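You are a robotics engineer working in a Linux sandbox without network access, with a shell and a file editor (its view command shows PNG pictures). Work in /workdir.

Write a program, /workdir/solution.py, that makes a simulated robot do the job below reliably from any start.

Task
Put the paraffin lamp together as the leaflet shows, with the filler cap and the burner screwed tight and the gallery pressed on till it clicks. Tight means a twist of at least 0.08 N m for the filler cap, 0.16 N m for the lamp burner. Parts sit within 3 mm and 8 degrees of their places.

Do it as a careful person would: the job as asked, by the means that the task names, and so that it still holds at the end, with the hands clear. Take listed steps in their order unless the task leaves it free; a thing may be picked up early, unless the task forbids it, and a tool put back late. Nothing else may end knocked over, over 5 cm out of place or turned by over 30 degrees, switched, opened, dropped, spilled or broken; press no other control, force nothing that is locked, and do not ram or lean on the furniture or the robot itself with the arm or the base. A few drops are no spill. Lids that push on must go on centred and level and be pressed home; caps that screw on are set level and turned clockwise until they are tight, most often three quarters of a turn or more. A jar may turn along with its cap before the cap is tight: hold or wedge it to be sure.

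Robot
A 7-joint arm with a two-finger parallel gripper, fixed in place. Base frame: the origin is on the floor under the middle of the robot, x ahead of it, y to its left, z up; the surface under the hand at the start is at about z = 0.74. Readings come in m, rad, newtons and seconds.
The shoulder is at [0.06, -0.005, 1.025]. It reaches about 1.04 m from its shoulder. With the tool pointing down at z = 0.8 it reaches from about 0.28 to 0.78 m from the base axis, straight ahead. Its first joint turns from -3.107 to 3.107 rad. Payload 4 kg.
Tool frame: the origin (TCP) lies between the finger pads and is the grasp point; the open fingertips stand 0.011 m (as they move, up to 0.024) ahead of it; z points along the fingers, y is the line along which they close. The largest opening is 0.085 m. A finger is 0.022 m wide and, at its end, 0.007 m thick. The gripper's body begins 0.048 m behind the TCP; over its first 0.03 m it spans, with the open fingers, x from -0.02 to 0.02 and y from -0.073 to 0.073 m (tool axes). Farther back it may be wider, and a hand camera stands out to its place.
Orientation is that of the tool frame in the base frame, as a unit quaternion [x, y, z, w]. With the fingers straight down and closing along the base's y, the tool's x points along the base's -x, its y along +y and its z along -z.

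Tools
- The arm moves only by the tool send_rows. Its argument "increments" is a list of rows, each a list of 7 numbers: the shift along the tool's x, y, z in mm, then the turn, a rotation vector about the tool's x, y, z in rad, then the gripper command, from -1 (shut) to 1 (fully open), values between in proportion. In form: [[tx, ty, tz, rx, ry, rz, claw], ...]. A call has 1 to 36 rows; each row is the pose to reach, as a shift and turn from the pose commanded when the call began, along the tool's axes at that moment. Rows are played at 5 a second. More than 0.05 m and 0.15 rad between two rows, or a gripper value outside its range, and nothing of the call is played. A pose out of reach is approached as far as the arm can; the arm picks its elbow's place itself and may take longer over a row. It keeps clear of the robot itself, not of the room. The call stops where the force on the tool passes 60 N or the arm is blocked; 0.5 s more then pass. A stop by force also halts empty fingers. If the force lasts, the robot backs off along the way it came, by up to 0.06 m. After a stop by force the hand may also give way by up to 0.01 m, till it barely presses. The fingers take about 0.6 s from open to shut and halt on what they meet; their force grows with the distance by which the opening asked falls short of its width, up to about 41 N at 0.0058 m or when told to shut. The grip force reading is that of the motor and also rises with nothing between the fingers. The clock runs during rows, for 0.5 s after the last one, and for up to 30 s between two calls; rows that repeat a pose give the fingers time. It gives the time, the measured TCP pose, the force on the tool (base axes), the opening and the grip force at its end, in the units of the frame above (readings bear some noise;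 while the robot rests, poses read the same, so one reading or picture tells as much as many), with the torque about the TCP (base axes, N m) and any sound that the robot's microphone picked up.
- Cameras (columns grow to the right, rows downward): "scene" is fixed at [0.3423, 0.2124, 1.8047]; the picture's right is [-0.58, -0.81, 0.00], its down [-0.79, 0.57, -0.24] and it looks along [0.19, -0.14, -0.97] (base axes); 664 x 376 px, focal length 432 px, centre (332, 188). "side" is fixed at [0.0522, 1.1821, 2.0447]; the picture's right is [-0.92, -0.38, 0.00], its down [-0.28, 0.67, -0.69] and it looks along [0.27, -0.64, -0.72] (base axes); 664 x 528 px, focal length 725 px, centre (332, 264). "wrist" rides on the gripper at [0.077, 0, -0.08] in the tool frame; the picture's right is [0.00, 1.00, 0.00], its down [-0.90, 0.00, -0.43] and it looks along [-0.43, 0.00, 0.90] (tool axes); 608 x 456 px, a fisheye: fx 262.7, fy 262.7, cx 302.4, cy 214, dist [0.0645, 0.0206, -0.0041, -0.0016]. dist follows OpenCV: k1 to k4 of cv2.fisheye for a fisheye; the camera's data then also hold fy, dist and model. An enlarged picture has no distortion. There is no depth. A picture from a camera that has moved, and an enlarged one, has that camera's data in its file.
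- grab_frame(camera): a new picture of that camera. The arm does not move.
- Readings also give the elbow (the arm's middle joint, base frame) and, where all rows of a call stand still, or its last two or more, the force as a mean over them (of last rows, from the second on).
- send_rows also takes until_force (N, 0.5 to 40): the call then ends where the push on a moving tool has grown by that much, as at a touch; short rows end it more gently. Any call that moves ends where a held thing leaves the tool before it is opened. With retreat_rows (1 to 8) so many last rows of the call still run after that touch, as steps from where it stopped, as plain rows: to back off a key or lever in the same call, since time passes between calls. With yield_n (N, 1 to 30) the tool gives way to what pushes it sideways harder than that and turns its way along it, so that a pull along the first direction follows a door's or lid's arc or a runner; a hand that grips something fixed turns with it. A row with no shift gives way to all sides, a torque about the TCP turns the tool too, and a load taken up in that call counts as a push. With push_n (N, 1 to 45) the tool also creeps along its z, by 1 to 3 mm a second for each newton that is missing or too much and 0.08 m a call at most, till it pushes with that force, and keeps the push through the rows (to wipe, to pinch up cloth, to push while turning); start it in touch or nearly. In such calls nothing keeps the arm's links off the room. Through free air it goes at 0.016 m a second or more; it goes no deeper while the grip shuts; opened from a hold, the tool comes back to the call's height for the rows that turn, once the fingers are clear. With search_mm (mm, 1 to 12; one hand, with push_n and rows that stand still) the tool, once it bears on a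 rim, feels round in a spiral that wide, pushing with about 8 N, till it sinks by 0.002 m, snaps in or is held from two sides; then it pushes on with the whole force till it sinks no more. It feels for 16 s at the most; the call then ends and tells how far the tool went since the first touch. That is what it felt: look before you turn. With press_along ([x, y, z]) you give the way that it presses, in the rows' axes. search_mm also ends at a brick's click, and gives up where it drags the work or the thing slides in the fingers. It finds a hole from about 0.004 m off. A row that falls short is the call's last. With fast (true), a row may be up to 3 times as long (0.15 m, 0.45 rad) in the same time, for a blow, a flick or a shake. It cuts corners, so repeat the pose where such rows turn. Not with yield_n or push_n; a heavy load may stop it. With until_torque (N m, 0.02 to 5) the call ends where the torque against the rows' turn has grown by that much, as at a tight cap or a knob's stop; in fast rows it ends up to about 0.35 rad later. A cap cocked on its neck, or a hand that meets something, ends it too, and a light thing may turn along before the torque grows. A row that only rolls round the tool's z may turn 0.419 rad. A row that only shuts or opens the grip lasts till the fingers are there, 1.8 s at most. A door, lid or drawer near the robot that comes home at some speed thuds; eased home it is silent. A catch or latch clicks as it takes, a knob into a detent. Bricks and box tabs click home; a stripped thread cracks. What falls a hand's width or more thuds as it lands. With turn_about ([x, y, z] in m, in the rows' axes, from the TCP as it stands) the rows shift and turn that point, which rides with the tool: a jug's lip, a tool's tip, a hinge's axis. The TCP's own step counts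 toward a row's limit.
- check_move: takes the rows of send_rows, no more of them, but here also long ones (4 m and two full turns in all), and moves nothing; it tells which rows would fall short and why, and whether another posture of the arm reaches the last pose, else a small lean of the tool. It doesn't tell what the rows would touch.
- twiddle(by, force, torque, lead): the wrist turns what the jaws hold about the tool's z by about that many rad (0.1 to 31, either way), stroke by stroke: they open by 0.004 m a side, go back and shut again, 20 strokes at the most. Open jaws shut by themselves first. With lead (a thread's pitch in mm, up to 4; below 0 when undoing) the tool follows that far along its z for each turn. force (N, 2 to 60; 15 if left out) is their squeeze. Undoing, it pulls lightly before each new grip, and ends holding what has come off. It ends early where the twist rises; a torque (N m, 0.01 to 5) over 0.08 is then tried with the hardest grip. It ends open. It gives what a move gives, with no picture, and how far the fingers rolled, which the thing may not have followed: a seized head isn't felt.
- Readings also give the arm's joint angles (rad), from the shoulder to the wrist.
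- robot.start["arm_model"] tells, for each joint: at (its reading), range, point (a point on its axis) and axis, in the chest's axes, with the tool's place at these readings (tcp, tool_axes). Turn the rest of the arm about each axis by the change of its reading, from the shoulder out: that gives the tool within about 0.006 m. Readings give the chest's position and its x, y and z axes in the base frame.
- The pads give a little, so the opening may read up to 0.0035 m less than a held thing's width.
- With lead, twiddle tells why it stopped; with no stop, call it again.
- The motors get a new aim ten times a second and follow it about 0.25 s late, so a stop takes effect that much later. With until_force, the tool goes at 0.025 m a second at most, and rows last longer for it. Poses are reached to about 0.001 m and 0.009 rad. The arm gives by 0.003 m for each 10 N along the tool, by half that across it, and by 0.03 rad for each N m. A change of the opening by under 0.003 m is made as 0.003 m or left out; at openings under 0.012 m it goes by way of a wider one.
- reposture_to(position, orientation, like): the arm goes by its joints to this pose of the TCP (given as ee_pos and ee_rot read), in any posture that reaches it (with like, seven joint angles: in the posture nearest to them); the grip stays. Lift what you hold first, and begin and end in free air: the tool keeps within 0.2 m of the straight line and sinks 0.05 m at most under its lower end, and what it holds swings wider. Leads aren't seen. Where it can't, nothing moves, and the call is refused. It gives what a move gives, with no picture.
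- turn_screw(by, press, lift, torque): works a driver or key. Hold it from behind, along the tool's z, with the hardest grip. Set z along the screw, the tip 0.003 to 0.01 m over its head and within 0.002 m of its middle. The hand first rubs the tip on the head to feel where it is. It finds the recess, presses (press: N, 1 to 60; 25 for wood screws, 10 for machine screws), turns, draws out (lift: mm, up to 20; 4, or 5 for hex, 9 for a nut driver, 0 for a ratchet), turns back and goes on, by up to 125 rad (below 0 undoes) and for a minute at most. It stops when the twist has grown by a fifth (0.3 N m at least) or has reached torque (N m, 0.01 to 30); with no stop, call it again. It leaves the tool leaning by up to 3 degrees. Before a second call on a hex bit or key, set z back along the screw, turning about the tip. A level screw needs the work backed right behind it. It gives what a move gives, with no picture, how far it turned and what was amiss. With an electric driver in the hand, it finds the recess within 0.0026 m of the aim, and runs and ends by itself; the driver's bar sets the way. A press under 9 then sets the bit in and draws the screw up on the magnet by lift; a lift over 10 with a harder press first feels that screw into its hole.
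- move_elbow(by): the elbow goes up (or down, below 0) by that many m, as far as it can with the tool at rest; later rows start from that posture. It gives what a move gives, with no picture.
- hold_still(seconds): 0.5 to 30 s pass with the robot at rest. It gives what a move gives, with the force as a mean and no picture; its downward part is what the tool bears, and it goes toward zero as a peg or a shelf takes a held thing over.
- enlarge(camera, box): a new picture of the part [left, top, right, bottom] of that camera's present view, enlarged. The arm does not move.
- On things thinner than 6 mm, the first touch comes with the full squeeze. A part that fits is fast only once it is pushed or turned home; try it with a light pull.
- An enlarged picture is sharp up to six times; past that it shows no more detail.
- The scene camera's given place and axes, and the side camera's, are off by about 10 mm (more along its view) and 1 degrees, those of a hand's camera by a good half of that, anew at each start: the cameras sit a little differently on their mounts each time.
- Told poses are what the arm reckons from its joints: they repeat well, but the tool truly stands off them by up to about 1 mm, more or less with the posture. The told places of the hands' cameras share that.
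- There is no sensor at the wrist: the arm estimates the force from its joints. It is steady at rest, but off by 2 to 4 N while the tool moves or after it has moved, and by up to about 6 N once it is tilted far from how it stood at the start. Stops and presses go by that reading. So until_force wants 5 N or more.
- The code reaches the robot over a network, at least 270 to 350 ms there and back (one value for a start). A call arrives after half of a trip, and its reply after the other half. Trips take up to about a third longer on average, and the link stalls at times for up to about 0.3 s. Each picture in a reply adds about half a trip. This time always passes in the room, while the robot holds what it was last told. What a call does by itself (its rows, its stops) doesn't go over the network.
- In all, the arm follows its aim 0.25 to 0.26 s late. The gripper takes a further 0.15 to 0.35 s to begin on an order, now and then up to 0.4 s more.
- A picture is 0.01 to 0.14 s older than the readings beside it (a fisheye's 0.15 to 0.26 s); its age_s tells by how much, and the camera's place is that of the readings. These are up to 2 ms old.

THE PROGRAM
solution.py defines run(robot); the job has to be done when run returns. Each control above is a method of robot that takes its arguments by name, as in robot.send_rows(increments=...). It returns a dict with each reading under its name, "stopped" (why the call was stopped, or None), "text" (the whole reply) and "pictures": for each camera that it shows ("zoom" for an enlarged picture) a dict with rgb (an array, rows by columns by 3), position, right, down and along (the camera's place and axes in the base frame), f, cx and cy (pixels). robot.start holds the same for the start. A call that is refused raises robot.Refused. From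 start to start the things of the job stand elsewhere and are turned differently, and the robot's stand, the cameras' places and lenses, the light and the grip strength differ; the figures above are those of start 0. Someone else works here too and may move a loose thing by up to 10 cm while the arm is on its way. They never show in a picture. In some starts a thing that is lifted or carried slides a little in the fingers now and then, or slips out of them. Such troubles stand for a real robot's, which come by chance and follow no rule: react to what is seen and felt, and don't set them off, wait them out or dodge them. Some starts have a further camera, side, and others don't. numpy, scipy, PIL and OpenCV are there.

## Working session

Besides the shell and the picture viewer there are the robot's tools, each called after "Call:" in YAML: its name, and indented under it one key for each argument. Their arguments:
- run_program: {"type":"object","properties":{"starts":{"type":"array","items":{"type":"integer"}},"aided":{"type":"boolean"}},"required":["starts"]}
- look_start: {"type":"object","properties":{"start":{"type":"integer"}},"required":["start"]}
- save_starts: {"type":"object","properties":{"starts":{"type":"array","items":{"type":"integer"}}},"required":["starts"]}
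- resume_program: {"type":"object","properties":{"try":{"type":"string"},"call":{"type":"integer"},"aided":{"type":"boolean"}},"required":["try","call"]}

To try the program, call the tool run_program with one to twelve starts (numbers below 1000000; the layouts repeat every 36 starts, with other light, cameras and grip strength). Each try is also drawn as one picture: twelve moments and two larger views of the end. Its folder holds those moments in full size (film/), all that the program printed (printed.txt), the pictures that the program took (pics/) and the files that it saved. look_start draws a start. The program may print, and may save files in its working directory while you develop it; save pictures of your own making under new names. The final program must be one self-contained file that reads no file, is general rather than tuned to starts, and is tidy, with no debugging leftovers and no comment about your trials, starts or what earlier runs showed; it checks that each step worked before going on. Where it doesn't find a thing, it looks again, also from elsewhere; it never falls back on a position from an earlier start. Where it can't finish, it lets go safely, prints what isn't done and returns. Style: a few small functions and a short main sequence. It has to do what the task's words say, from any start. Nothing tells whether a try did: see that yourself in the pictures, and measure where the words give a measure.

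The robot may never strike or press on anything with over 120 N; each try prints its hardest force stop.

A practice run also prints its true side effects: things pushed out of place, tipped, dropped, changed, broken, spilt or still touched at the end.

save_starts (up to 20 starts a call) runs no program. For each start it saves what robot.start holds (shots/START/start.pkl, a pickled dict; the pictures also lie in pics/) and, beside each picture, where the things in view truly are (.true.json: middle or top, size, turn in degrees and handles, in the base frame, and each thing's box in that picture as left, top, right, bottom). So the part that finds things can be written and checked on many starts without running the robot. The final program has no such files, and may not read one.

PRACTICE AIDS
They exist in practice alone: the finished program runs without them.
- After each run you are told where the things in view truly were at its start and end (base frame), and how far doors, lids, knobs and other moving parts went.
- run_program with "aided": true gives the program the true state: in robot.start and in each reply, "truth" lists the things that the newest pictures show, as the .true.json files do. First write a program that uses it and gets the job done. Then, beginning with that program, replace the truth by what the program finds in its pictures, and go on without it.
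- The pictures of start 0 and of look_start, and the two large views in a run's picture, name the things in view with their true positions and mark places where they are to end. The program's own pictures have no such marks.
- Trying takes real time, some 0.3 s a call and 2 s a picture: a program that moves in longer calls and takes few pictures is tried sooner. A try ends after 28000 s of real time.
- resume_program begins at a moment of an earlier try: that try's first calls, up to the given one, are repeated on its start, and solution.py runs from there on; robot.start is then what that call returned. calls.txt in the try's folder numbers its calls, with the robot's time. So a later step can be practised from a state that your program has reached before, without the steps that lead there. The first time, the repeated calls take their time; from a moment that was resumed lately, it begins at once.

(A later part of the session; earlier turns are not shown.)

```bash
cd /workdir && cat dev/main.py
```

```text
"""Assemble the paraffin lamp, guided by the wrist camera.

Every part is a solid of revolution, so its pose is found by laying its rims and silhouette over
the edges in a picture. Part sizes are in mm, everything else in m and rad.
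"""
from contextlib import suppress
from dataclasses import dataclass, field
from itertools import cycle, product

import cv2
import numpy as np
from scipy.optimize import least_squares, minimize
from scipy.spatial.transform import Rotation
import pickle, time, sys  #DBG
np.set_printoptions(precision=2, suppress=True, linewidth=200)  #DBG
LOG = open('log.txt', 'w')  #DBG
def log(*a): print(*[round(x, 2) if isinstance(x, float) else x for x in a], file=LOG, flush=True)  #DBG

MM = 1e-3
UP = np.array([0, 0, 1.0])
TABLE = 0.74
SHOULDER = np.array([0.06, 0, 1.025])
WRIST_REACH, WRIST_TO_TCP = 0.695, 0.31
OPEN = 0.085
LENS = np.array([0.077, 0, -0.08])
LENS_AXES = np.array([[0, 1, 0], [-0.902, 0, -0.432], [-0.432, 0, 0.902]])
SURE, LIKELY = 0.5, 0.35  # shares of a part's outline that a picture has to show
PITCH = 2.5  # of both threads, mm
TURNS = np.arange(-2.4, 2.41, 0.2)  # the hand's yaws, counted from the line out from the shoulder
# Rows of places to view the table from: distance from the shoulder, lean, yaws.
SURVEY = [(0.37, 0.1, (-0.75, -0.25, 0.25, 0.75)), (0.50, 0.25, (0.8, 0.4, 0, -0.4, -0.8)), (0.68, 0.55, (-0.68, -0.34, 0, 0.34, 0.68))]


@dataclass(eq=False)
class Part:
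    name: str
    profile: list  # corners (radius, height) of its section
    marks: list  # rims (radius, height) that show from above
    width: float = 0  # where it is gripped
    depth: float = 0  # how far below its top the fingertips go
    seat: float = 0  # height of its foot in the finished lamp
    loose: float = 0  # how much higher it rests before it is screwed or pressed home
    torque: float = 0  # least twist, N m
    lean: float = 0  # least lean of the hand, rad

    def __post_init__(self):
        self.profile = np.array(self.profile, float)
        self.radius, self.height = self.profile.max(0) * MM
        self.width, self.depth, self.seat, self.loose = np.array([self.width, self.depth, self.seat, self.loose]) * MM
        section = cv2.fillPoly(np.zeros((1400, 800), np.uint8), [np.int32(self.profile * 10 + [0, 10])], 1)
        self.section = cv2.erode(section, np.ones((5, 5)))


FOUNT = Part("fount", [(0, 0), (60, 0), (69.8, 43), (69.6, 67.5), (61.3, 73), (61.3, 75.7), (16.7, 76), (16.8, 87.3), (15.8, 88), (13.5, 88), (13.5, 76), (6.9, 76), (6.9, 127.8), (5.8, 129), (3.9, 129), (3.9, 90), (0, 90)], [(61.3, 72), (69.6, 64)])
NECK = Part("filler neck", [(4.9, 76), (7.25, 76), (7.25, 84.8), (6.25, 86), (4.9, 86)], [])
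CAP = Part("filler cap", [(0, 0), (11.8, 0), (11.7, 12.2), (9.5, 13.8), (5.5, 14.7), (0, 15)], [(11.8, 9)], 24, 12, 77, 4.5, 0.08)
WICK = Part("wick sleeve", [(7.6, 0), (11.4, 0), (11.4, 30), (11.2, 30), (11.2, 53.8), (10, 55), (7.6, 55)], [(7.6, 55), (11.3, 54)], 23, 24, 76)
BURNER = Part("lamp burner", [(17, 0), (21.4, 0), (21.4, 16.3), (26.1, 16.3), (26, 28.2), (15, 28.2), (15, 48.8), (14, 50), (12.1, 50), (12.1, 12), (17, 12)], [(12.1, 50), (15, 49), (26, 29)], 30, 16, 76.5, 5.8, 0.16)
SPREADER = Part("flame spreader", [(0, 0), (2.3, 0), (2.5, 17), (7, 17), (7.2, 34.2), (9.9, 34.2), (9.9, 36.1), (0, 36.1)], [(9.9, 39.8)], 20, 13, 110.5)
RING = Part("shade ring", [(15.6, 0), (56, 0), (56.7, 11), (54.4, 11), (53.4, 9.8), (53.2, 3.7), (46.7, 3.7), (46.7, 0), (21.8, 0), (21.8, 11.8), (15.6, 11.8)], [(15.6, 12), (21.8, 12), (56.7, 11), (46.7, 3.7)], 43.6, 10.5, 105)
GALLERY = Part("chimney gallery", [(15.8, 0), (25.9, 0), (25.9, 20), (23.9, 20), (22.1, 18.1), (22.1, 5), (15.5, 5)], [(25.9, 20), (15.5, 5), (22.5, 19)], 52, 16, 116.5, 1.6)
CHIMNEY = Part("glass chimney", [(19, 0), (21, 0), (21, 22), (25.5, 38), (25.5, 47), (18, 68), (18, 130), (15.8, 130), (15.8, 68), (23, 47), (23, 38), (19, 22)], [(18, 130), (15.8, 130)], 36, 30, 121.5)
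SHADE = Part("white lamp shade", [(49, 0), (52, 0), (56.5, 28), (49.5, 50), (28.8, 75), (28.8, 85.5), (25.5, 85.8), (26, 73.2), (47, 49), (53.5, 28)], [(25.6, 85.5), (56.5, 28)], 57, 11, 108, lean=0.8)
SMOKE = Part("smoke cap", [(0, 0), (14, 0), (14, 9.4), (19.8, 9.4), (19.8, 21.9), (21.6, 21.9), (21.9, 22.8), (17, 26.5), (9, 29), (0, 30)], [(21.9, 22.8)], 43, 22, 243)
PARTS = [CAP, WICK, BURNER, SPREADER, RING, GALLERY, CHIMNEY, SHADE, SMOKE]  # in the leaflet's order


# ---------------------------------------------------------------- geometry

def unit(v):
    return v / np.linalg.norm(v, axis=-1, keepdims=True)


def heading(yaw):
    return np.array([np.cos(yaw), np.sin(yaw), 0])


def azimuth(p, origin=SHOULDER):
    return np.arctan2(p[1] - origin[1], p[0] - origin[0])


def level(p, z):
    return np.r_[p[:2], z]


def apart(p, q):
    return np.linalg.norm((p - q)[..., :2], axis=-1)


def tool_axes(yaw, lean):
    """Fingers down and the camera toward `yaw`, then tipped that way by `lean`."""
    return Rotation.from_euler("yz", [-lean, yaw]).as_matrix() @ np.diag([1.0, -1, -1])


def fingertip(width):
    """How far the fingertips stand ahead of the TCP at this opening."""
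    return np.sqrt(0.0568 ** 2 - (width / 2 - 0.00544) ** 2) - 0.03203


@dataclass(eq=False)
class Body:
    """A part in a pose: the middle of its foot, and axes whose z runs up through it."""
    part: Part
    foot: np.ndarray
    axes: np.ndarray = field(default_factory=lambda: np.eye(3))

    @property
    def top(self):
        return self.foot + self.axes[:, 2] * self.part.height

    def moved(self, shift, turn=np.eye(3)):
        return Body(self.part, shift + turn @ self.foot, turn @ self.axes)

    def hull(self, margin):
        rims = [(r * MM + margin) * heading(a) + UP * z * MM for r, z in self.part.profile for a in np.arange(12) * np.pi / 6]
        return self.foot + np.array(rims) @ self.axes.T

    def contains(self, points):
        x, y, z = np.moveaxis(np.float32((points - self.foot) @ self.axes * 1e4), -1, 0)
        return cv2.remap(self.part.section, np.hypot(x, y), z + 10, cv2.INTER_NEAREST) > 0

    def edges(self, eye):
        """Short strokes (pairs of points) along the sharp rims and the silhouette, seen from `eye`."""
        x, y, height = (eye - self.foot) @ self.axes / MM
        distance, corners = np.hypot(x, y), self.part.profile
        sides = np.roll(corners, -1, 0) - corners
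        normals = unit(sides[:, ::-1] * [1, -1])
        spacing, strokes = 0.7 + corners.max() / 60, []
        for (r, z), side, before, after in zip(corners, sides, np.roll(normals, 1, 0), normals):
            a = np.linspace(0, 2 * np.pi, int(2 * np.pi * r / spacing), endpoint=False)
            first, second = (n[0] * (distance * np.cos(a) - r) + n[1] * (height - z) > 0 for n in (before, after))
            strokes += [[(r, z, t), (r, z, t + 0.01)] for t in a[(first != second) | first & (before @ after < 0.8)]]
            graze = (r - after[1] * (height - z) / after[0]) / distance if after[0] > 0.01 else 1
            if abs(graze) < 1:
                along = np.arange(0.3, np.hypot(*side), spacing) / np.hypot(*side)
                strokes += [[(*((r, z) + t * side), way * np.arccos(graze)) for t in (u, u + 0.01)] for u in along for way in (-1, 1)]
        r, z, a = np.moveaxis(np.array(strokes), -1, 0)
        a = a + np.arctan2(y, x)
        return self.foot + np.stack([r * np.cos(a), r * np.sin(a), z], -1) @ self.axes.T * MM


# ---------------------------------------------------------------- vision

def edge_field(rgb, blur):
    """Edge strength, as a vector at twice the edge's angle so that its polarity drops out."""
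    img = cv2.GaussianBlur(rgb.astype(np.float32), (0, 0), blur)
    gx, gy = cv2.Sobel(img, -1, 1, 0) / 8, cv2.Sobel(img, -1, 0, 1) / 8
    xx, yy, xy = (gx * gx).sum(2), (gy * gy).sum(2), (gx * gy).sum(2)
    return np.dstack([xx - yy, 2 * xy]) / (xx + yy + 1)[..., None] ** 0.75


def sample(img, pixels):
    return cv2.remap(img, np.float32(pixels), None, cv2.INTER_LINEAR)


class View:
    """A wrist picture, with the hand's pose and opening when it was taken."""

    def __init__(self, picture, arm):
        self.picture, self.p, self.R, self.width = picture, arm.p, arm.R, arm.width
        self.size = np.array(picture["rgb"].shape[1::-1])
        self.edges = edge_field(picture["rgb"], 1.0)
        self.correct(arm.trim)

    def correct(self, trim):
        self.eye = self.p + self.R @ (LENS + trim[:3])
        self.axes = Rotation.from_rotvec(trim[3:]).as_matrix() @ LENS_AXES @ self.R.T

    def pixels(self, points):
        d, lens = (points - self.eye) @ self.axes.T, self.picture
        if "dist" in lens:
            r = np.hypot(d[..., 0], d[..., 1]) + 1e-9
            t = np.arctan2(r, d[..., 2])
            scale = t * np.polyval([*lens["dist"][::-1], 1], t * t) / r
        else:
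            scale = 1 / np.maximum(d[..., 2], MM)
        return d[..., :2] * scale[..., None] * lens["f"] + [lens["cx"], lens["cy"]]

    def in_hand(self, points):
        x, y, z = np.moveaxis((points - self.p) @ self.R, -1, 0)
        y, z = abs(y) - self.width / 2, z - fingertip(self.width)
        finger = (abs(x) < 0.0115) & (z < MM) & (y > -0.3 * MM) & (y < 0.009 - z / 3)
        return finger | (abs(x) < 0.02) & (z < -0.042) & (y < 0.04) & ((y > -0.01) | (z < -0.062))

    def outline(self, bodies, others=()):
        """The strokes of `bodies` that nothing hides, and their directions in the picture."""
        strokes = np.concatenate([body.edges(self.eye) for body in bodies])
        rays = self.eye - strokes[:, :1]
        rays = strokes[:, :1] + unit(rays) * np.arange(0.6 * MM, np.linalg.norm(rays, axis=2).min(), 0.8 * MM)[:, None]
        hidden = np.any([self.in_hand(rays)] + [body.contains(rays) for body in [*bodies, *others]], (0, 2))
        pixels = self.pixels(strokes)
        shown = ~hidden & (pixels[:, 0] > 0).all(1) & (pixels[:, 0] < self.size).all(1)
        a, b = unit(pixels[shown, 1] - pixels[shown, 0]).T
        return strokes[shown, 0], np.stack([b * b - a * a, -2 * a * b], 1)

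    def rim_map(self, rims, grid, cell):
        """For each grid point, how well level circles (radius, height) about it lie on edges."""
        total = 0
        for r, z in rims:
            e = edge_field(sample(self.picture["rgb"], self.pixels(grid + UP * z * MM)), 0.7)
            n = int(r * MM / cell) + 2
            y, x = np.mgrid[-n:n + 1, -n:n + 1]
            ring, a = np.maximum(0, 1 - abs(np.hypot(x, y) - r * MM / cell)), 2 * np.arctan2(y, x)
            total += (cv2.filter2D(e[..., 0], -1, ring * np.cos(a)) + cv2.filter2D(e[..., 1], -1, ring * np.sin(a))) / ring.sum()
        return total / len(rims)


def match(views, bodies, reach, others=(), step=0.9, play=np.inf):
    """Shift and tilt `bodies` as one till their outline lies on the pictures' edges.

    `reach` is how far to search along the first body's x, y and z (mm) and about its x and y
    (degrees); 0 keeps that fixed. A change as large as `play` (same units) halves a pose's merit.
    Gives the first body's new pose and the share of the outline seen.
    """
    body = bodies[0]
    lever = max(body.part.height, body.part.radius)
    scale = np.r_[1, 1, 1, [np.radians(lever / MM)] * 2]
    reach, play = reach * scale, play * scale
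    free, limit = np.eye(5)[reach > 0], np.maximum(reach[reach > 0] + 1, 3)
    outlines = [(view, *view.outline(bodies, others)) for view in views]
    outlines = [o for o in outlines if len(o[1]) > 20]
    if not outlines:
        return body, 0

    def motion(x):
        x = x @ free * MM
        turn = Rotation.from_rotvec(x[:, 3:] / lever @ body.axes.T[:2]).as_matrix()
        return body.top + x[:, :3] @ body.axes.T - turn @ body.top, turn

    def support(x, fields, count, most=np.inf):
        (shift, turn), total = motion(x), 0
        for (view, points, ways), edges in zip(outlines, fields):
            some = np.s_[::1 + len(points) // count]
            pixels = view.pixels(points[some] @ turn.transpose(0, 2, 1) + shift[:, None])
            total += (sample(edges, pixels) * ways[some]).sum(2).clip(-most, most).mean(1)
        return total / len(outlines)

    def merit(x, fields, count):
        return support(x, fields, count) / (1 + ((x @ free / play) ** 2).sum(1))

    def polish(x):
        simplex = np.vstack([x, x + 0.3 * np.eye(len(x))])
        return minimize(lambda x: -merit(x[None], sharp, 900)[0], x, method="Nelder-Mead", bounds=np.c_[-limit, limit], options=dict(initial_simplex=simplex, xatol=0.02, fatol=0.002))

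    sharp = [view.edges for view, *_ in outlines]
    soft = [cv2.GaussianBlur(v.edges, (0, 0), 0.4 * step * MM * v.picture["f"] / np.linalg.norm(body.top - v.eye)) for v, *_ in outlines]
    grid = np.array(list(product(*[np.arange(-(r // step), r // step + 1) * step for r in reach[reach > 0]])))
    scores = np.concatenate([merit(batch, soft, 200) for batch in np.array_split(grid, 1 + len(grid) // 1000)])
    best = min((polish(x) for x in (grid[scores.argmax()], 0 * grid[0])), key=lambda result: result.fun)
    shift, turn = motion(best.x[None])
    return body.moved(shift[0], turn[0]), support(best.x[None], sharp, 900, 3)[0] / 3


def reconcile(views, founts):
    """Correct the camera's mount so that all views agree on where the fount stands.

    Gives that trim (a shift and a turn), the fount and the largest disagreement that is left.
    """
    collar = UP * 0.085
    rays = [view.axes @ (fount.foot + collar - view.eye) for view, fount in zip(views, founts)]

    def gaps(x):
        for view in views:
            view.correct(x[:6])
        return np.ravel([view.eye + ray @ view.axes - collar - x[6:] for view, ray in zip(views, rays)])

    x = least_squares(lambda x: np.r_[gaps(x) / (0.3 * MM), x[:3] / 0.006, x[3:6] / 0.012], np.r_[np.zeros(6), founts[0].foot], x_scale=0.01, loss="soft_l1").x
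    return x[:6], Body(FOUNT, x[6:]), abs(gaps(x)).max()


def table_map(views, rims, grid, cell):
    """Rim support over the whole table, each view counting where it looks steeply down."""
    total = weights = 0
    for view in views:
        coarse = grid[::4, ::4] + UP * rims[0][1] * MM
        u, v = np.moveaxis(view.pixels(coarse), -1, 0)
        weight = np.exp(-(apart(coarse, view.eye) / 0.25) ** 2) * (12 < v) * (v < 262) * (abs(u - 304) < 270)
        weight = cv2.resize(weight, grid.shape[1::-1])
        weight *= weight > 0.15
        x, y, w, h = cv2.boundingRect(np.uint8(weight > 0))
        box, score = np.s_[max(0, y - 50):y + h + 50, max(0, x - 50):x + w + 50], np.zeros_like(weight)
        score[box] = view.rim_map(rims, grid[box], cell)
        total, weights = total + weight * score, weights + weight
    return total / (weights + 0.3)


def spot(views, part, table, taken):
    """The likeliest place where `part` stands, away from the `taken` (centre, radius) circles."""
    cell = 1.4 * MM
    x, y = np.meshgrid(np.arange(0.26, 1.04, cell), np.arange(-0.7, 0.7, cell))
< truncated lines 292-528 >
            self.travel(p, yaw + turn, lean)
            views.append(arm.look([fount], 0.03))
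            rough = match(views[-1:], [fount], (40, 40, 24, 0, 0), step=2)[0]
            found, score = match(views[-1:], [rough], (3, 3, 6, 0, 0))
            log('cal', rough.foot * 1e3, found.foot * 1e3, score)  #DBG
            if score < SURE:
                self.misses[FOUNT].append((fount.foot, 0.01))
                return False
            sightings.append(found)
        fount = reconcile(views, sightings)[1]
        trim, fount, misfit = reconcile(views, [match([view], [fount], (3, 3, 6, 0, 0))[0] for view in views])
        log('trim', np.r_[trim, fount.foot] * 1e3, 'res', misfit * 1e3, tr(arm, FOUNT))  #DBG
        if misfit > tolerance:
            return False
        arm.trim, self.lamp = trim, fount.foot
        return self.find_filler(views[0])

    def find_filler(self, view):
        spots = self.lamp + 0.048 * np.array([heading(a) for a in np.arange(0, 2 * np.pi, 0.12)])
        neck, score = max((match([view], [Body(NECK, p)], (3, 3, 0, 0, 0), self.carried()) for p in spots), key=lambda f: f[1])
        self.filler = neck.foot - self.lamp
        log('  neck', self.filler * 1e3, score)  #DBG
        return score > SURE

    def find_all(self):
        """Views that disagree once may mean a moved fount; if they go on, it is the arm's own error."""
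        for tolerance in (2, 4, 6, 8):
            views = self.survey()
            if self.calibrate(spot(views, FOUNT, TABLE, self.misses[FOUNT]), tolerance * MM):
                self.spot_parts(views)
                return True
        return False

    def find_lamp(self):
        """Measure the lamp's place anew; if it isn't there, search the table for it."""
        view = self.arm.look(self.built(), 0.01)
        fount, score = match([view], self.built(), (10, 10, 0, 0, 0), self.carried())
        log('  lamp', (fount.foot - self.lamp) * 1e3, score, tr(self.arm, FOUNT))  #DBG
        if score < SURE:
            widest = self.home(SHADE if SHADE in self.fitted else FOUNT)
            self.lamp = level(spot(self.survey(), widest.part, widest.foot[2], []).foot, self.lamp[2])
            log('  RELOCATED', self.lamp * 1e3)  #DBG
            return False
        self.lamp = fount.foot
        return bool(self.fitted) or self.find_filler(view)

    def sits(self, want, slack):
        """Look, from up to three sides, whether a part stands upright where it is wanted."""
        arm, part, views = self.arm, want.part, []
        for side in (0, 0.035, -0.07):
            if side:
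                self.travel(arm.aim[0] + side * heading(arm.yaw + np.pi / 2) + UP * 0.02, arm.yaw, arm.lean)
            views.append(arm.look([want], 0.012))
            body, score = match(views, [want], (5, 5, 7, 0.1, 0.1), self.built())
            log('  sits', (body.foot - want.foot) * 1e3, 'top', (body.top - want.top) * 1e3, 'tilt', np.degrees(np.arccos(min(1, body.axes[2, 2]))), score, tr(arm, part), tr(arm, FOUNT))  #DBG
            self.loose[part] = Body(part, body.top - UP * part.height) if score > SURE else None
            off = body.foot - want.foot
            if score > SURE and np.hypot(*off[:2]) < slack and abs(off[2]) < 2.5 * MM and body.axes[2, 2] > np.cos(0.07):
                return True
        log('  UNSEATED')  #DBG
        return False

    # ------------------------------------------------------------ handling parts

    def pose_for(self, body, turns=TURNS):
        """The yaw and lean for taking a part, so that it can still be held upright over the lamp."""
        part = body.part
        above = Body(part, level(self.home(part).foot, self.top() + 0.015))
        out = azimuth(above.foot)
        leans = [lean for lean in np.arange(part.lean, 1.15, 0.1) if overreach(grasp_point(above, out, lean), out, lean) < 0.01]
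        hopeful = [turn for turn in turns if sum(abs(turn - bad) < 0.7 for bad in self.bad_turns[part]) < 2]
        return choose_pose(body, leans or [1.1], self.others(part), hopeful or turns)

    def pick(self, part):
        """Look at a loose part from above and take it, the shade ring between its spokes."""
        guess, aside = self.loose.pop(part), 0
        yaw, lean = self.pose_for(guess)
        over = guess.top + UP * 0.16 - tool_axes(yaw, lean) @ LENS
        self.travel(within_reach(level(over, max(over[2], self.lamp[2] + 0.18)), yaw, lean), yaw, lean)
        view = self.arm.look([guess], 0.015)
        body, score = match([view], [guess], (14, 14, 3, 0, 0), self.built())
        log('  over', body.foot * 1e3, score, tr(self.arm, part))  #DBG
        if score < SURE:
            self.misses[part].append((guess.foot, 0.01))
            return False
        if part is RING:
            spoke = find_spoke(view, body)
            yaw, lean = self.pose_for(body, (spoke - azimuth(body.foot)) % (np.pi / 3) + np.arange(-2, 2) * np.pi / 3)
            aside = 0.004 * np.cos(3 * (yaw - spoke)) * heading(yaw)
        log('  pose', yaw - azimuth(body.foot), lean, 'gap', clearance(grasp_point(body, yaw, lean), tool_axes(yaw, lean), opening(part), self.others(part)) * 1e3)  #DBG
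        return self.grip(body, view, yaw, lean, aside)

    def grip(self, body, first_view, yaw, lean, aside):
        """Close in on a part by two more looks, grip it and lift it clear of what it stood on."""
        arm, part = self.arm, body.part
        arm.jaws(opening(part))
        hover = grasp_point(body, yaw, lean) + aside + UP * (part.depth + 0.015)
        arm.move(within_reach(level(hover, arm.aim[0][2]), yaw, lean), yaw, lean)
        arm.approach(hover)
        view = arm.look([body], 0.008)
        foot = match([first_view, view], [body], (4, 4, 6, 0, 0), self.built())[0].foot
        body, score = match([view], [Body(part, level(foot, max(foot[2], self.lamp[2])))], (3, 3, 0, 0, 0), self.built())
        log('  hover', body.foot * 1e3, score)  #DBG
        if score > LIKELY:
            arm.approach(grasp_point(body, yaw, lean) + aside)
            body, score = match([arm.look([body], 0.005)], [body], (3, 3, 0, 0, 0), self.built())
            log('  last', body.foot * 1e3, score, 'y', ((body.top - arm.p) @ arm.R)[1] * 1e3, tr(arm, part))  #DBG
        if score > LIKELY and arm.p[2] < grasp_point(body, yaw, lean)[2] + 0.003:
            arm.jaws(0)
        if abs(arm.width + MM - part.width) > 3 * MM:
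            log('  NOGRASP', (arm.p - grasp_point(body, yaw, lean)) * 1e3, arm.width * 1e3)  #DBG
            self.bad_turns[part].append(yaw - azimuth(body.foot))
            return False
        self.loose[part] = body
        self.held = Body(part, body.foot - arm.p, tool_axes(yaw, 0) * [1, -1, -1]).moved(np.zeros(3), arm.R.T)
        arm.move(arm.aim[0] + UP * 0.035)
        return self.holds()

    def holds(self):
        """Whether the part is still between the fingers; if not, it has to be looked for again."""
        if self.arm.width < self.held.part.width - 5 * MM:
            log('  LOST', self.arm.width * 1e3)  #DBG
            del self.loose[self.held.part]
            self.held = None
        return bool(self.held)

    def check_hold(self):
        """Measure how the part sits in the fingers now; false if it has slipped out."""
        arm, part = self.arm, self.held.part
        view = arm.look(self.carried(), 0.011)
        if not self.holds():
            return False
        body, score = match([view], self.carried(), (4, 0.1, part.depth / MM, 0.1, 10), self.built(), step=1.1, play=(5, 5, 40, 10, 10))
        was = self.held  #DBG
        self.held = body.moved(-arm.p).moved(np.zeros(3), arm.R.T)
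        log('  hold', 'top', self.held.top * 1e3, 'd', (self.held.top - was.top) * 1e3, 'tilt', np.degrees(self.held.axes[:, 2] - was.axes[:, 2]), score, 'w', arm.width * 1e3, tr(arm, part))  #DBG
        return True

    def holding_pose(self, foot, yaw):
        """The hand's pose that stands the held part upright on `foot`."""
        lean = np.arctan2(self.held.axes[0, 2], -self.held.axes[2, 2])
        return foot - tool_axes(yaw, lean) @ self.held.foot, yaw, lean

    def lower(self, foot):
        """Feel the held part down onto `foot`; false if it came to rest higher up, or is gone."""
        arm, yaw, slack = self.arm, self.arm.yaw, (3 if self.held.part.torque else 5) * MM
        if arm.move(*self.holding_pose(foot + UP * 0.003, yaw), step=0.0025, until_force=7):
            arm.move(*self.holding_pose(foot - UP * 0.003, yaw), step=0.0006, until_force=6)
        log('  LOWER', (self.carried()[0].foot - foot) * 1e3, bool(arm.stopped))  #DBG
        return self.check_hold() and self.carried()[0].foot[2] < foot[2] + slack

    def let_go(self):
        arm, part = self.arm, self.held.part
        self.loose[part], self.held = self.carried()[0], None
        arm.jaws(opening(part))
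        arm.rise(arm.p[2] + (0.08 if part is SHADE else part.depth + 0.02))

    def put_back(self):
        """Set what is held down where it was taken from."""
        if self.held:
            place = self.loose[self.held.part]
            yaw = choose_pose(place, [max(0, self.arm.lean)], self.others(place.part))[0]
            self.travel(*self.holding_pose(place.foot + UP * 0.04, yaw))
            self.lower(place.foot)
            log('  PUTBACK')  #DBG
        if self.held:
            self.let_go()

    def seat_for(self, part):
        """Where the part's foot has to go; the smoke cap meets the chimney's own top halfway."""
        foot = self.home(part, part.loose).foot
        if part is SMOKE:
            glass = self.home(CHIMNEY)
            glass, score = match([self.arm.look([glass], 0.005)], [glass], (4, 4, 0, 0.1, 0.1), [self.home(SHADE), *self.carried()])
            log('  chimney top', (glass.top - self.home(CHIMNEY).top) * 1e3, score, tr(self.arm, CHIMNEY))  #DBG
            if score > LIKELY:
                return level((glass.top + foot) / 2, foot[2])
        return foot

    def insert(self, part):
        """Carry the held part to the lamp and set it in its place, a little aside if it catches."""
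        for nudge in ((0, 0), (0, 0), (1.2, 0), (-1.2, 0), (0, 1.2), (0, -1.2)):
            goal = self.home(part, part.loose)
            yaw = choose_pose(goal, [max(0, self.arm.lean)], self.others(part))[0] if part is CAP else azimuth(goal.foot)
            back = 0 if part is SHADE else part.radius + 0.04
            self.travel(*self.holding_pose(level(goal.foot, self.top() + 0.012) - back * heading(yaw), yaw))
            if self.check_hold() and self.find_lamp():
                seat = self.seat_for(part)
                foot = seat + np.r_[nudge, 0] * MM
                self.arm.move(*self.holding_pose(level(foot, self.top() + 0.012), yaw))
                if self.lower(foot):
                    self.let_go()
                    return self.sits(Body(part, seat), 3 * MM)
                log('  BLOCKED')  #DBG
            if not self.held:
                break
        return False

    def screw(self, part):
        """Turn the part down its thread and tighten it; false if the thread never took."""
        arm, body = self.arm, self.loose[part]
        yaw, swing = azimuth(body.foot), 1.0
        if part is CAP:
            yaw, swing = yaw + (azimuth(body.foot, self.lamp) - yaw + np.pi / 2) % np.pi - np.pi / 2, 0.7
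        p = grasp_point(Body(part, level(body.foot, self.home(part, part.loose).foot[2])), yaw, 0)
        self.travel(p + UP * 0.02, yaw + swing, 0)
        sunk, stops = 0, 0
        while stops < 3 and sunk < part.loose + 1.5 * PITCH * MM:
            arm.move(p - UP * min(sunk, part.loose), yaw + swing, 0)
            sunk += max(0.1, arm.twiddle(2 * swing)) / (2 * np.pi) * PITCH * MM
            log('  TWIDDLE', sunk / PITCH / MM * 2 * np.pi, 'yaw', arm.yaw - yaw, 'err', (arm.p - p) * 1e3, arm.stopped)  #DBG
            if arm.stopped:
                stops += 3 if sunk > part.loose else 1
        if stops:
            arm.move(p - UP * min(sunk, part.loose), yaw + swing / 2, 0)
            arm.jaws(0)
            # Pressing down keeps the fount from turning along. A weak grip creeps, so it has to roll farther.
            rolls = np.arange(-0.12, 18.5 / np.clip(arm.squeeze, 23, 40), 0.03).clip(0).tolist()
            arm.stroke([(0, roll) for roll in rolls], push_n=12, until_torque=4 * part.torque)
            log('  tighten', yaw + swing / 2 - arm.yaw, 'err', (arm.p - p) * 1e3, arm.last['moment'], arm.last['ft_force'], (arm.stopped or '')[:60])  #DBG
        arm.jaws(opening(part))
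        arm.rise(arm.p[2] + part.depth + 0.02)
        return stops > 0

    def press(self, part):
        """Push the part's rim with both fingertips till it clicks; the arm's give sets the force."""
        arm = self.arm
        for depth in (21, 24, 27):
            touch = self.loose[part].top + UP * fingertip(0.04)
            self.travel(touch + UP * 0.02, azimuth(touch), 0)
            arm.jaws(0.04)
            arm.approach(touch + UP * 0.002)
            reply = arm.stroke([(depth * share, 0) for share in (0.25, 0.5, 0.75, 1, 1, 1, 0.5, 0)])
            log('  PRESS', depth, (arm.p - touch) * 1e3, arm.width * 1e3, (arm.stopped or '')[:60])  #DBG
            arm.rise(touch[2] + 0.02)
            arm.jaws(opening(part))
            if "snap" in reply["text"]:
                return True
            if not self.sits(self.home(part, part.loose), 4 * MM):
                break
        return False

    def fit(self, part):
        """Put one part in its place, finding and picking it anew if it was lost on the way."""
        for _ in range(8):
            if not self.loose.get(part):
                self.arm.jaws(opening(part))
                self.spot_parts(self.survey())
            if self.pick(part) and self.insert(part):
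                if not part.loose:
                    return True
                if self.screw(part) if part.torque else self.press(part):
                    return self.sits(self.home(part), 6 * MM)
            self.put_back()
        return False

    def assemble(self):
        for part in PARTS:
            log('==', part.name, self.arm.last['clock'], time.process_time())  #DBG
            if not self.fit(part):
                return
            self.fitted.append(part)
            del self.loose[part]

    def withdraw(self):
        self.put_back()
        self.arm.jaws(OPEN)
        self.arm.rise(self.headroom(0) + 0.02)
        self.arm.move(self.arm.p - 0.08 * heading(azimuth(self.arm.p)) + UP * 0.03)


def run(robot):
    job = Job(robot)
    try:
        job.arm.unfold()
        if job.find_all():
            job.assemble()
    except robot.Refused as refusal:
        print("The robot refused a move:", refusal)
    job.withdraw()
    log('END', job.arm.last['clock'], time.process_time())  #DBG
    missing = [part.name for part in PARTS if part not in job.fitted]
    print("Not done: " + ", ".join(missing) if missing else "The lamp is assembled.")
```

```bash
cd /workdir && sed -n 286,532p dev/main.py
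```

```text
def spot(views, part, table, taken):
    """The likeliest place where `part` stands, away from the `taken` (centre, radius) circles."""
    cell = 1.4 * MM
    x, y = np.meshgrid(np.arange(0.26, 1.04, cell), np.arange(-0.7, 0.7, cell))
    grid = np.dstack([x, y, 0 * x + table + 3 * MM])
    score, found = table_map(views, part.marks, grid, cell), []
    for centre, radius in taken:
        score[apart(grid, centre) < radius] = 0
    for _ in range(12 if part is CHIMNEY else 4):
        body = Body(part, grid.reshape(-1, 3)[score.argmax()])
        nearest = sorted(views, key=lambda view: np.linalg.norm(view.pixels(body.top) - (304, 150)))[:3]
        match_, seen = match(nearest, [body], (2, 2, 3, 0, 0))
        found.append((match_, seen + score.max() / 6))
        score[apart(grid, body.foot) < 0.015] = 0
    log('  spot', part.name, max(found, key=lambda f: f[1])[0].foot * 1e3, np.array([f[1] for f in found]))  #DBG
    return max(found, key=lambda f: f[1])[0]


def find_spoke(view, ring):
    """The heading of one of the shade ring's three spokes."""
    angles = np.arange(180) * np.pi / 90
    circles = np.array([[r * MM * heading(a) for a in angles] for r in range(30, 44, 2)])
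    colours = sample(view.picture["rgb"], view.pixels(ring.foot + circles + UP * 0.004)).mean(0)
    return np.angle(((colours - np.median(colours, 0)) ** 2).sum(1) @ np.exp(3j * angles)) / 3


# ---------------------------------------------------------------- arm

def overreach(p, yaw, lean):
    return np.linalg.norm(p - WRIST_TO_TCP * tool_axes(yaw, lean)[:, 2] - SHOULDER) - WRIST_REACH


def within_reach(p, yaw, lean):
    while overreach(p, yaw, lean) > 0.015:
        p = p - 0.005 * heading(azimuth(p))
    return p


def opening(part):
    return part.width + 0.014


def grasp_point(body, yaw, lean):
    part, R = body.part, tool_axes(yaw, lean)
    edge = 0.0077 * min(1, lean / 0.8)
    return body.top + UP * ((0.011 - edge) * np.sin(lean) - part.depth) + edge * R[:, 0] - fingertip(part.width) * R[:, 2]


def clearance(p, R, width, bodies):
    """The least gap between the hand, taken as a set of balls, and the bodies, taken as posts."""
    half, tip = width / 2 / MM, fingertip(width) / MM
    fingers = [(0, s * y, z, r) for s in (-1, 1) for y, z, r in ((half + 2, tip - 12, 12), (half + 18, tip - 50, 16), (half / 2 + 32, -55, 20))]
    balls = np.array(fingers + [(0, 0, -70, 24), (0, 0, -110, 45), (0, 0, -170, 50), (0, 0, -240, 50), (82, 0, -92, 24), (55, 0, -150, 45), (-48, 0, -120, 24)]) * MM
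    centres = p + balls[:, :3] @ R.T
    posts = [(b.foot + b.axes[:, 2] * z * MM, r * MM) for b in bodies for r, z in b.part.profile]
    return min((np.hypot(np.maximum(0, apart(centres, top) - r), np.maximum(0, centres[:, 2] - top[2])) - balls[:, 3]).min() for top, r in posts)


def choose_pose(body, leans, others, turns=TURNS):
    """The yaw and lean for holding `body` that keep clear of the `others` and within reach."""
    def merit(pose):
        p = grasp_point(body, *pose)
        gap = clearance(p, tool_axes(*pose), opening(body.part), others)
        strain = max(0, overreach(p, *pose), overreach(p + UP * 0.05, *pose))
        return min(gap, 0.02) / 0.01 - strain / 0.004 - 0.2 * abs(pose[0] - azimuth(body.foot)) - pose[1]

    return max(product(azimuth(body.foot) + np.array(turns), leans), key=merit)


class Arm:
    """Moves and pictures in the base frame. Rows count from the commanded pose, kept in `aim`."""

    def __init__(self, robot):
        self.robot, self.claw, self.trim = robot, 1.0, np.zeros(6)
        self.read(robot.start)
        self.n = 0  #DBG

    def read(self, reply, aim=None):
        self.p, self.R = np.array(reply["ee_pos"]), Rotation.from_quat(reply["ee_rot"]).as_matrix()
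        self.width, self.squeeze, self.stopped = reply["grip_width"], reply["finger_force"], reply["stopped"]
        self.last = reply  #DBG
        if 'heard' in reply['text']: log('  HEARD', [l for l in reply['text'].splitlines() if 'heard' in l])  #DBG
        if aim is None or self.stopped or np.linalg.norm(aim[0] - self.p) > 4 * MM:
            self.aim = self.p, self.R
        else:
            drift = Rotation.from_matrix(aim[1].T @ self.R).as_rotvec()
            self.aim = aim[0] + 0.1 * (self.p - aim[0]), aim[1] @ Rotation.from_rotvec(0.1 * drift).as_matrix()
        if aim is None or self.stopped:
            turn = np.arctan2(self.R[0, 1], -self.R[1, 1]) - azimuth(self.p)
            self.yaw = azimuth(self.p) + (turn + np.pi) % (2 * np.pi) - np.pi
            self.lean = np.arctan2(self.R[2, 0], -self.R[2, 2])
        return reply

    def move(self, p, yaw=None, lean=None, step=0.04, **how):
        """Go straight to a pose; false if the robot stopped on the way."""
        start = np.r_[self.aim[0], self.yaw, self.lean]
        goal = np.r_[p, self.yaw if yaw is None else yaw, self.lean if lean is None else lean]
        count = int(np.ceil(max(1, np.linalg.norm((goal - start)[:3]) / step, np.linalg.norm((goal - start)[3:]) / 0.12)))
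        path = np.linspace(start, goal, count + 1)[1:]
        for first in range(0, count, 24):
            (origin, axes), rows = self.aim, []
            for pose in path[first:first + 24]:
                turn = Rotation.from_matrix(axes.T @ tool_axes(*pose[3:])).as_rotvec()
                rows.append([*(axes.T @ (pose[:3] - origin) / MM).tolist(), *turn.tolist(), self.claw])
            self.yaw, self.lean = pose[3:]
            self.read(self.robot.send_rows(increments=rows, **how), (pose[:3], tool_axes(*pose[3:])))
            log('   move', p * 1e3, goal[3:], 'err', (self.p - p) * 1e3, 'rot', Rotation.from_matrix(self.R @ tool_axes(*pose[3:]).T).as_rotvec() * 1e3, 'F', self.last['ft_force'], 'q', np.array(self.last['joint angles']), 'w', self.width * 1e3, (self.stopped or '')[:150], how or '')  #DBG
            if self.stopped:
                return False
        return True

    def approach(self, p):
        """Move till something is touched; a stop is tried once more, as the force reading is noisy."""
        return self.move(p, until_force=10) or self.move(p, until_force=10)

    def rise(self, z):
        for _ in range(3):
            if self.p[2] < z - 0.004:
                self.move(within_reach(level(self.aim[0], z), self.yaw, self.lean))

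    def stroke(self, steps, **how):
        """Play rows that only advance (mm) and roll along the fingers."""
        rows = [[0, 0, advance, 0, 0, roll, self.claw] for advance, roll in steps]
        return self.read(self.robot.send_rows(increments=rows, **how), None if how else self.aim)

    def jaws(self, width):
        self.claw = float(np.clip(2 * width / OPEN - 1, -1, 1))
        self.stroke([(0, 0)])
        log('   jaws', width * 1e3, self.width * 1e3, self.last['finger_force'], self.last['ft_force'])  #DBG

    def twiddle(self, angle):
        """One clockwise stroke on a thread; gives the angle that the fingers rolled."""
        reply = self.read(self.robot.twiddle(by=angle, force=20, torque=0.16, lead=PITCH))
        self.claw = min(1, 2 * self.width / OPEN - 1)
        return reply["fingers rolled"]

    def unfold(self):
        """Go up, and by the joints into the posture with the elbow high and the camera facing out."""
        self.rise(1.14)
        for yaw in (-0.6, 0, 0.6):
            p, R = level(SHOULDER, 1.14) + 0.45 * heading(yaw), Rotation.from_matrix(tool_axes(yaw, 0.2))
            with suppress(self.robot.Refused):
                self.read(self.robot.reposture_to(position=p.tolist(), orientation=R.as_quat().tolist(), like=[yaw, 0.7, 0, 1.3, 0, 0.9, 0]))
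                return

    def look(self, bodies=(), margin=0.0):
        """Settle and take a wrist picture, enlarged round `bodies` if any are given."""
        self.read(self.robot.hold_still(seconds=0.5), self.aim)
        if bodies:
            whole = View(self.robot.start["pictures"]["wrist"], self)
            pixels = whole.pixels(np.concatenate([body.hull(margin) for body in bodies]))
            middle = np.clip((pixels.min(0) + pixels.max(0)) / 2, 20, whole.size - 20)
            half = np.clip(np.ptp(pixels, axis=0).max() / 2 + 6, 38, 220)
            box = np.r_[np.maximum(middle - half, 0), np.minimum(middle + half, whole.size)]
            reply = self.robot.enlarge(camera="wrist", box=box.tolist())
        else:
            reply = self.robot.grab_frame(camera="wrist")
        picture = reply["pictures"]["zoom" if bodies else "wrist"]
        self.truth = reply.get('truth')  #DBG
        self.n += 1; name = f'{self.n:03d}_{sys._getframe(1).f_code.co_name}_{bodies[0].part.name if bodies else ""}'.replace(' ', '_')  #DBG
        pickle.dump(dict(pic={k: v for k, v in picture.items() if k != 'rgb'}, p=self.p, R=self.R, trim=self.trim, truth=self.truth, w=self.width, yaw=self.yaw, lean=self.lean, bodies=[(b.part.name, b.foot, b.axes) for b in bodies]), open(name + '.pkl', 'wb'))  #DBG
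        cv2.imwrite(name + '.png', picture['rgb'][..., ::-1])  #DBG
        return View(picture, self)


def things(tr):  #DBG
    return {t['name'].replace('green lamp ', ''): t for t in (tr['things'] if isinstance(tr, dict) else tr or [])}  #DBG
def tr(arm, part):  #DBG
    t = things(arm.truth).get(part.name)  #DBG
    return f"| true {t['centre']} foot {t['foot_top_z'][0]} yaw {t['yaw']} tilt {t['tilt']}" if t else ''  #DBG
# ---------------------------------------------------------------- the job

class Job:
    """What is known of the table: the lamp, the parts fitted, those still loose and the one held."""

    def __init__(self, robot):
        self.arm = Arm(robot)
        self.lamp, self.filler = UP * TABLE, np.zeros(3)
        self.fitted, self.loose, self.held = [], {}, None
        self.misses = {part: [] for part in [FOUNT, *PARTS]}
        self.bad_turns = {part: [] for part in PARTS}
        self.survey_shifts = cycle((0, 0.15, -0.15))

    def home(self, part, rise=0.0):
        return Body(part, self.lamp + (self.filler if part is CAP else 0) + UP * (part.seat + rise))

    def built(self):
        return [self.home(part) for part in [FOUNT, *self.fitted]]

    def top(self):
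        return max(body.top[2] for body in self.built())

    def others(self, part):
        return self.built() + [body for body in self.loose.values() if body and body.part is not part]

    def carried(self):
        return [self.held.moved(self.arm.p, self.arm.R)] if self.held else []

    def hang(self, lean):
        """How far the hand, with what it holds, reaches below the TCP on its way to this lean."""
        return max([0.03] + [-(tool_axes(0, a) @ self.held.foot)[2] for a in (lean, self.arm.lean) if self.held])

    def headroom(self, lean):
        """The height at which the hand passes over the lamp and the loose parts."""
        return max(self.top(), self.lamp[2] + 0.145) + self.hang(lean) + 0.012

    def travel(self, p, yaw, lean):
        """Go up, across above everything, and down."""
        arm, z = self.arm, max(self.headroom(lean), p[2])
        arm.rise(z)
        arm.move(within_reach(level(p, z), yaw, lean), yaw, lean)
        if p[2] < z - 0.002 and not arm.stopped:
            arm.approach(p)

    # ------------------------------------------------------------ finding things

    def survey(self):
        """Take pictures of the whole table, each time from somewhat other places."""
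        views, shift = [], next(self.survey_shifts)
        for radius, lean, yaws in SURVEY:
            for yaw in np.add(yaws, shift):
                self.travel(level(SHOULDER, TABLE + 0.31 + self.hang(lean)) + radius * heading(yaw), yaw, lean)
                views.append(self.arm.look())
        return views

    def spot_parts(self, views):
        for view in views:
            view.correct(self.arm.trim)
        taken = [(self.lamp, FOUNT.radius + 0.011)]
        for part in (SHADE, RING, BURNER, SMOKE, GALLERY, WICK, SPREADER, CAP, CHIMNEY):
            if part not in self.fitted:
                self.loose[part] = spot(views, part, self.lamp[2], taken + self.misses[part])
                taken.append((self.loose[part].foot, part.radius + 0.011))

    def calibrate(self, fount, tolerance):
        """Look at the fount from all round to learn its place and how the camera sits on the hand."""
        arm, yaw, top = self.arm, azimuth(fount.foot), fount.foot + UP * 0.19
        out, side = heading(yaw), heading(yaw + np.pi / 2)
        poses = [(top + UP * 0.06 - 0.04 * out, 0, 0), (top, 1.9, 0), (top, 0, 0), (top, -1.9, 0), (top - 0.077 * out + 0.05 * side, 0, 0), (top - 0.077 * out - 0.05 * side, 0, 0), (top - 0.05 * out, 0, 0.7)]
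        views, sightings = [], []
        for p, turn, lean in poses:
            self.travel(p, yaw + turn, lean)
            views.append(arm.look([fount], 0.03))
            rough = match(views[-1:], [fount], (40, 40, 24, 0, 0), step=2)[0]
            found, score = match(views[-1:], [rough], (3, 3, 6, 0, 0))
            log('cal', rough.foot * 1e3, found.foot * 1e3, score)  #DBG
```

```bash
cd /workdir && ls runs | tail -30 && cat dev/extra.py && python3 dev/extra.py '05[345]*'
```

```text
053_start50025
053_start50026
053_start50027
054_start50028
054_start50029
054_start50030
054_start50031
054_start50032
054_start50033
054_start50034
054_start50035
054_start50036
054_start50037
054_start50038
054_start50039
055_start50040
055_start50041
055_start50042
055_start50043
055_start50044
055_start50045
055_start50046
055_start50047
055_start50048
055_start50049
055_start50050
055_start50051
056_start50041
057_start50041
058_start50041
import sys,glob,os
for run in sorted(sum([glob.glob('/workdir/runs/'+a) for a in sys.argv[1:]],[])):
    L=[l.split() for l in open(run+'/calls.txt')]
    names=[l[3] for l in L]
    g=[i for i,n in enumerate(names) if n=='grab_frame']
    starts=[i for k,i in enumerate(g) if k and i-g[k-1]>8]
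    tw=[i for i,n in enumerate(names) if n=='twiddle']
    groups=[1+sum(1 for a,b in zip(tw,tw[1:]) if b-a>8)] 
    en=[i for i,n in enumerate(names) if n=='enlarge']
    print(os.path.basename(run),len(L),'twiddles',len(tw),'groups',groups,'enl',len(en),'resurveys at',[(L[i][0],L[i][1],'after enl',sum(e<i for e in en)) for i in starts])
053_start50016 413 twiddles 18 groups [2] enl 74 resurveys at []
053_start50017 465 twiddles 18 groups [2] enl 76 resurveys at [('172', '409.6', 'after enl', 24)]
053_start50018 466 twiddles 18 groups [2] enl 76 resurveys at [('79', '168.2', 'after enl', 9)]
053_start50019 411 twiddles 17 groups [2] enl 74 resurveys at []
053_start50020 410 twiddles 17 groups [2] enl 74 resurveys at []
053_start50021 412 twiddles 18 groups [2] enl 74 resurveys at []
053_start50022 412 twiddles 18 groups [2] enl 74 resurveys at []
053_start50023 409 twiddles 17 groups [2] enl 74 resurveys at []
053_start50024 410 twiddles 17 groups [2] enl 74 resurveys at []
053_start50025 409 twiddles 17 groups [2] enl 74 resurveys at []
053_start50026 411 twiddles 17 groups [2] enl 74 resurveys at []
053_start50027 411 twiddles 17 groups [2] enl 74 resurveys at []
054_start50028 411 twiddles 17 groups [2] enl 74 resurveys at []
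054_start50029 422 twiddles 17 groups [2] enl 77 resurveys at []
054_start50030 412 twiddles 18 groups [2] enl 74 resurveys at []
054_start50031 412 twiddles 18 groups [2] enl 74 resurveys at []
054_start50032 412 twiddles 18 groups [2] enl 74 resurveys at []
054_start50033 410 twiddles 17 groups [2] enl 74 resurveys at []
054_start50034 411 twiddles 17 groups [2] enl 74 resurveys at []
054_start50035 409 twiddles 17 groups [2] enl 74 resurveys at []
054_start50036 410 twiddles 17 groups [2] enl 74 resurveys at []
054_start50037 411 twiddles 17 groups [2] enl 74 resurveys at []
054_start50038 410 twiddles 17 groups [2] enl 74 resurveys at []
054_start50039 507 twiddles 18 groups [2] enl 99 resurveys at []
055_start50040 412 twiddles 18 groups [2] enl 74 resurveys at []
055_start50041 772 twiddles 18 groups [2] enl 108 resurveys at [('165', '303.7', 'after enl', 30), ('221', '405.4', 'after enl', 33), ('285', '515.5', 'after enl', 38), ('614', '1197.5', 'after enl', 91), ('699', '1349.5', 'after enl', 100)]
055_start50042 409 twiddles 17 groups [2] enl 74 resurveys at []
055_start50043 413 twiddles 18 groups [2] enl 74 resurveys at []
055_start50044 462 twiddles 17 groups [2] enl 76 resurveys at [('257', '602.0', 'after enl', 39)]
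055_start50045 410 twiddles 17 groups [2] enl 74 resurveys at []
055_start50046 464 twiddles 17 groups [2] enl 76 resurveys at [('170', '383.3', 'after enl', 24)]
055_start50047 410 twiddles 17 groups [2] enl 74 resurveys at []
055_start50048 410 twiddles 17 groups [2] enl 74 resurveys at []
055_start50049 412 twiddles 18 groups [2] enl 74 resurveys at []
055_start50050 411 twiddles 17 groups [2] enl 74 resurveys at []
055_start50051 463 twiddles 17 groups [2] enl 76 resurveys at [('79', '162.9', 'after enl', 9)]
```

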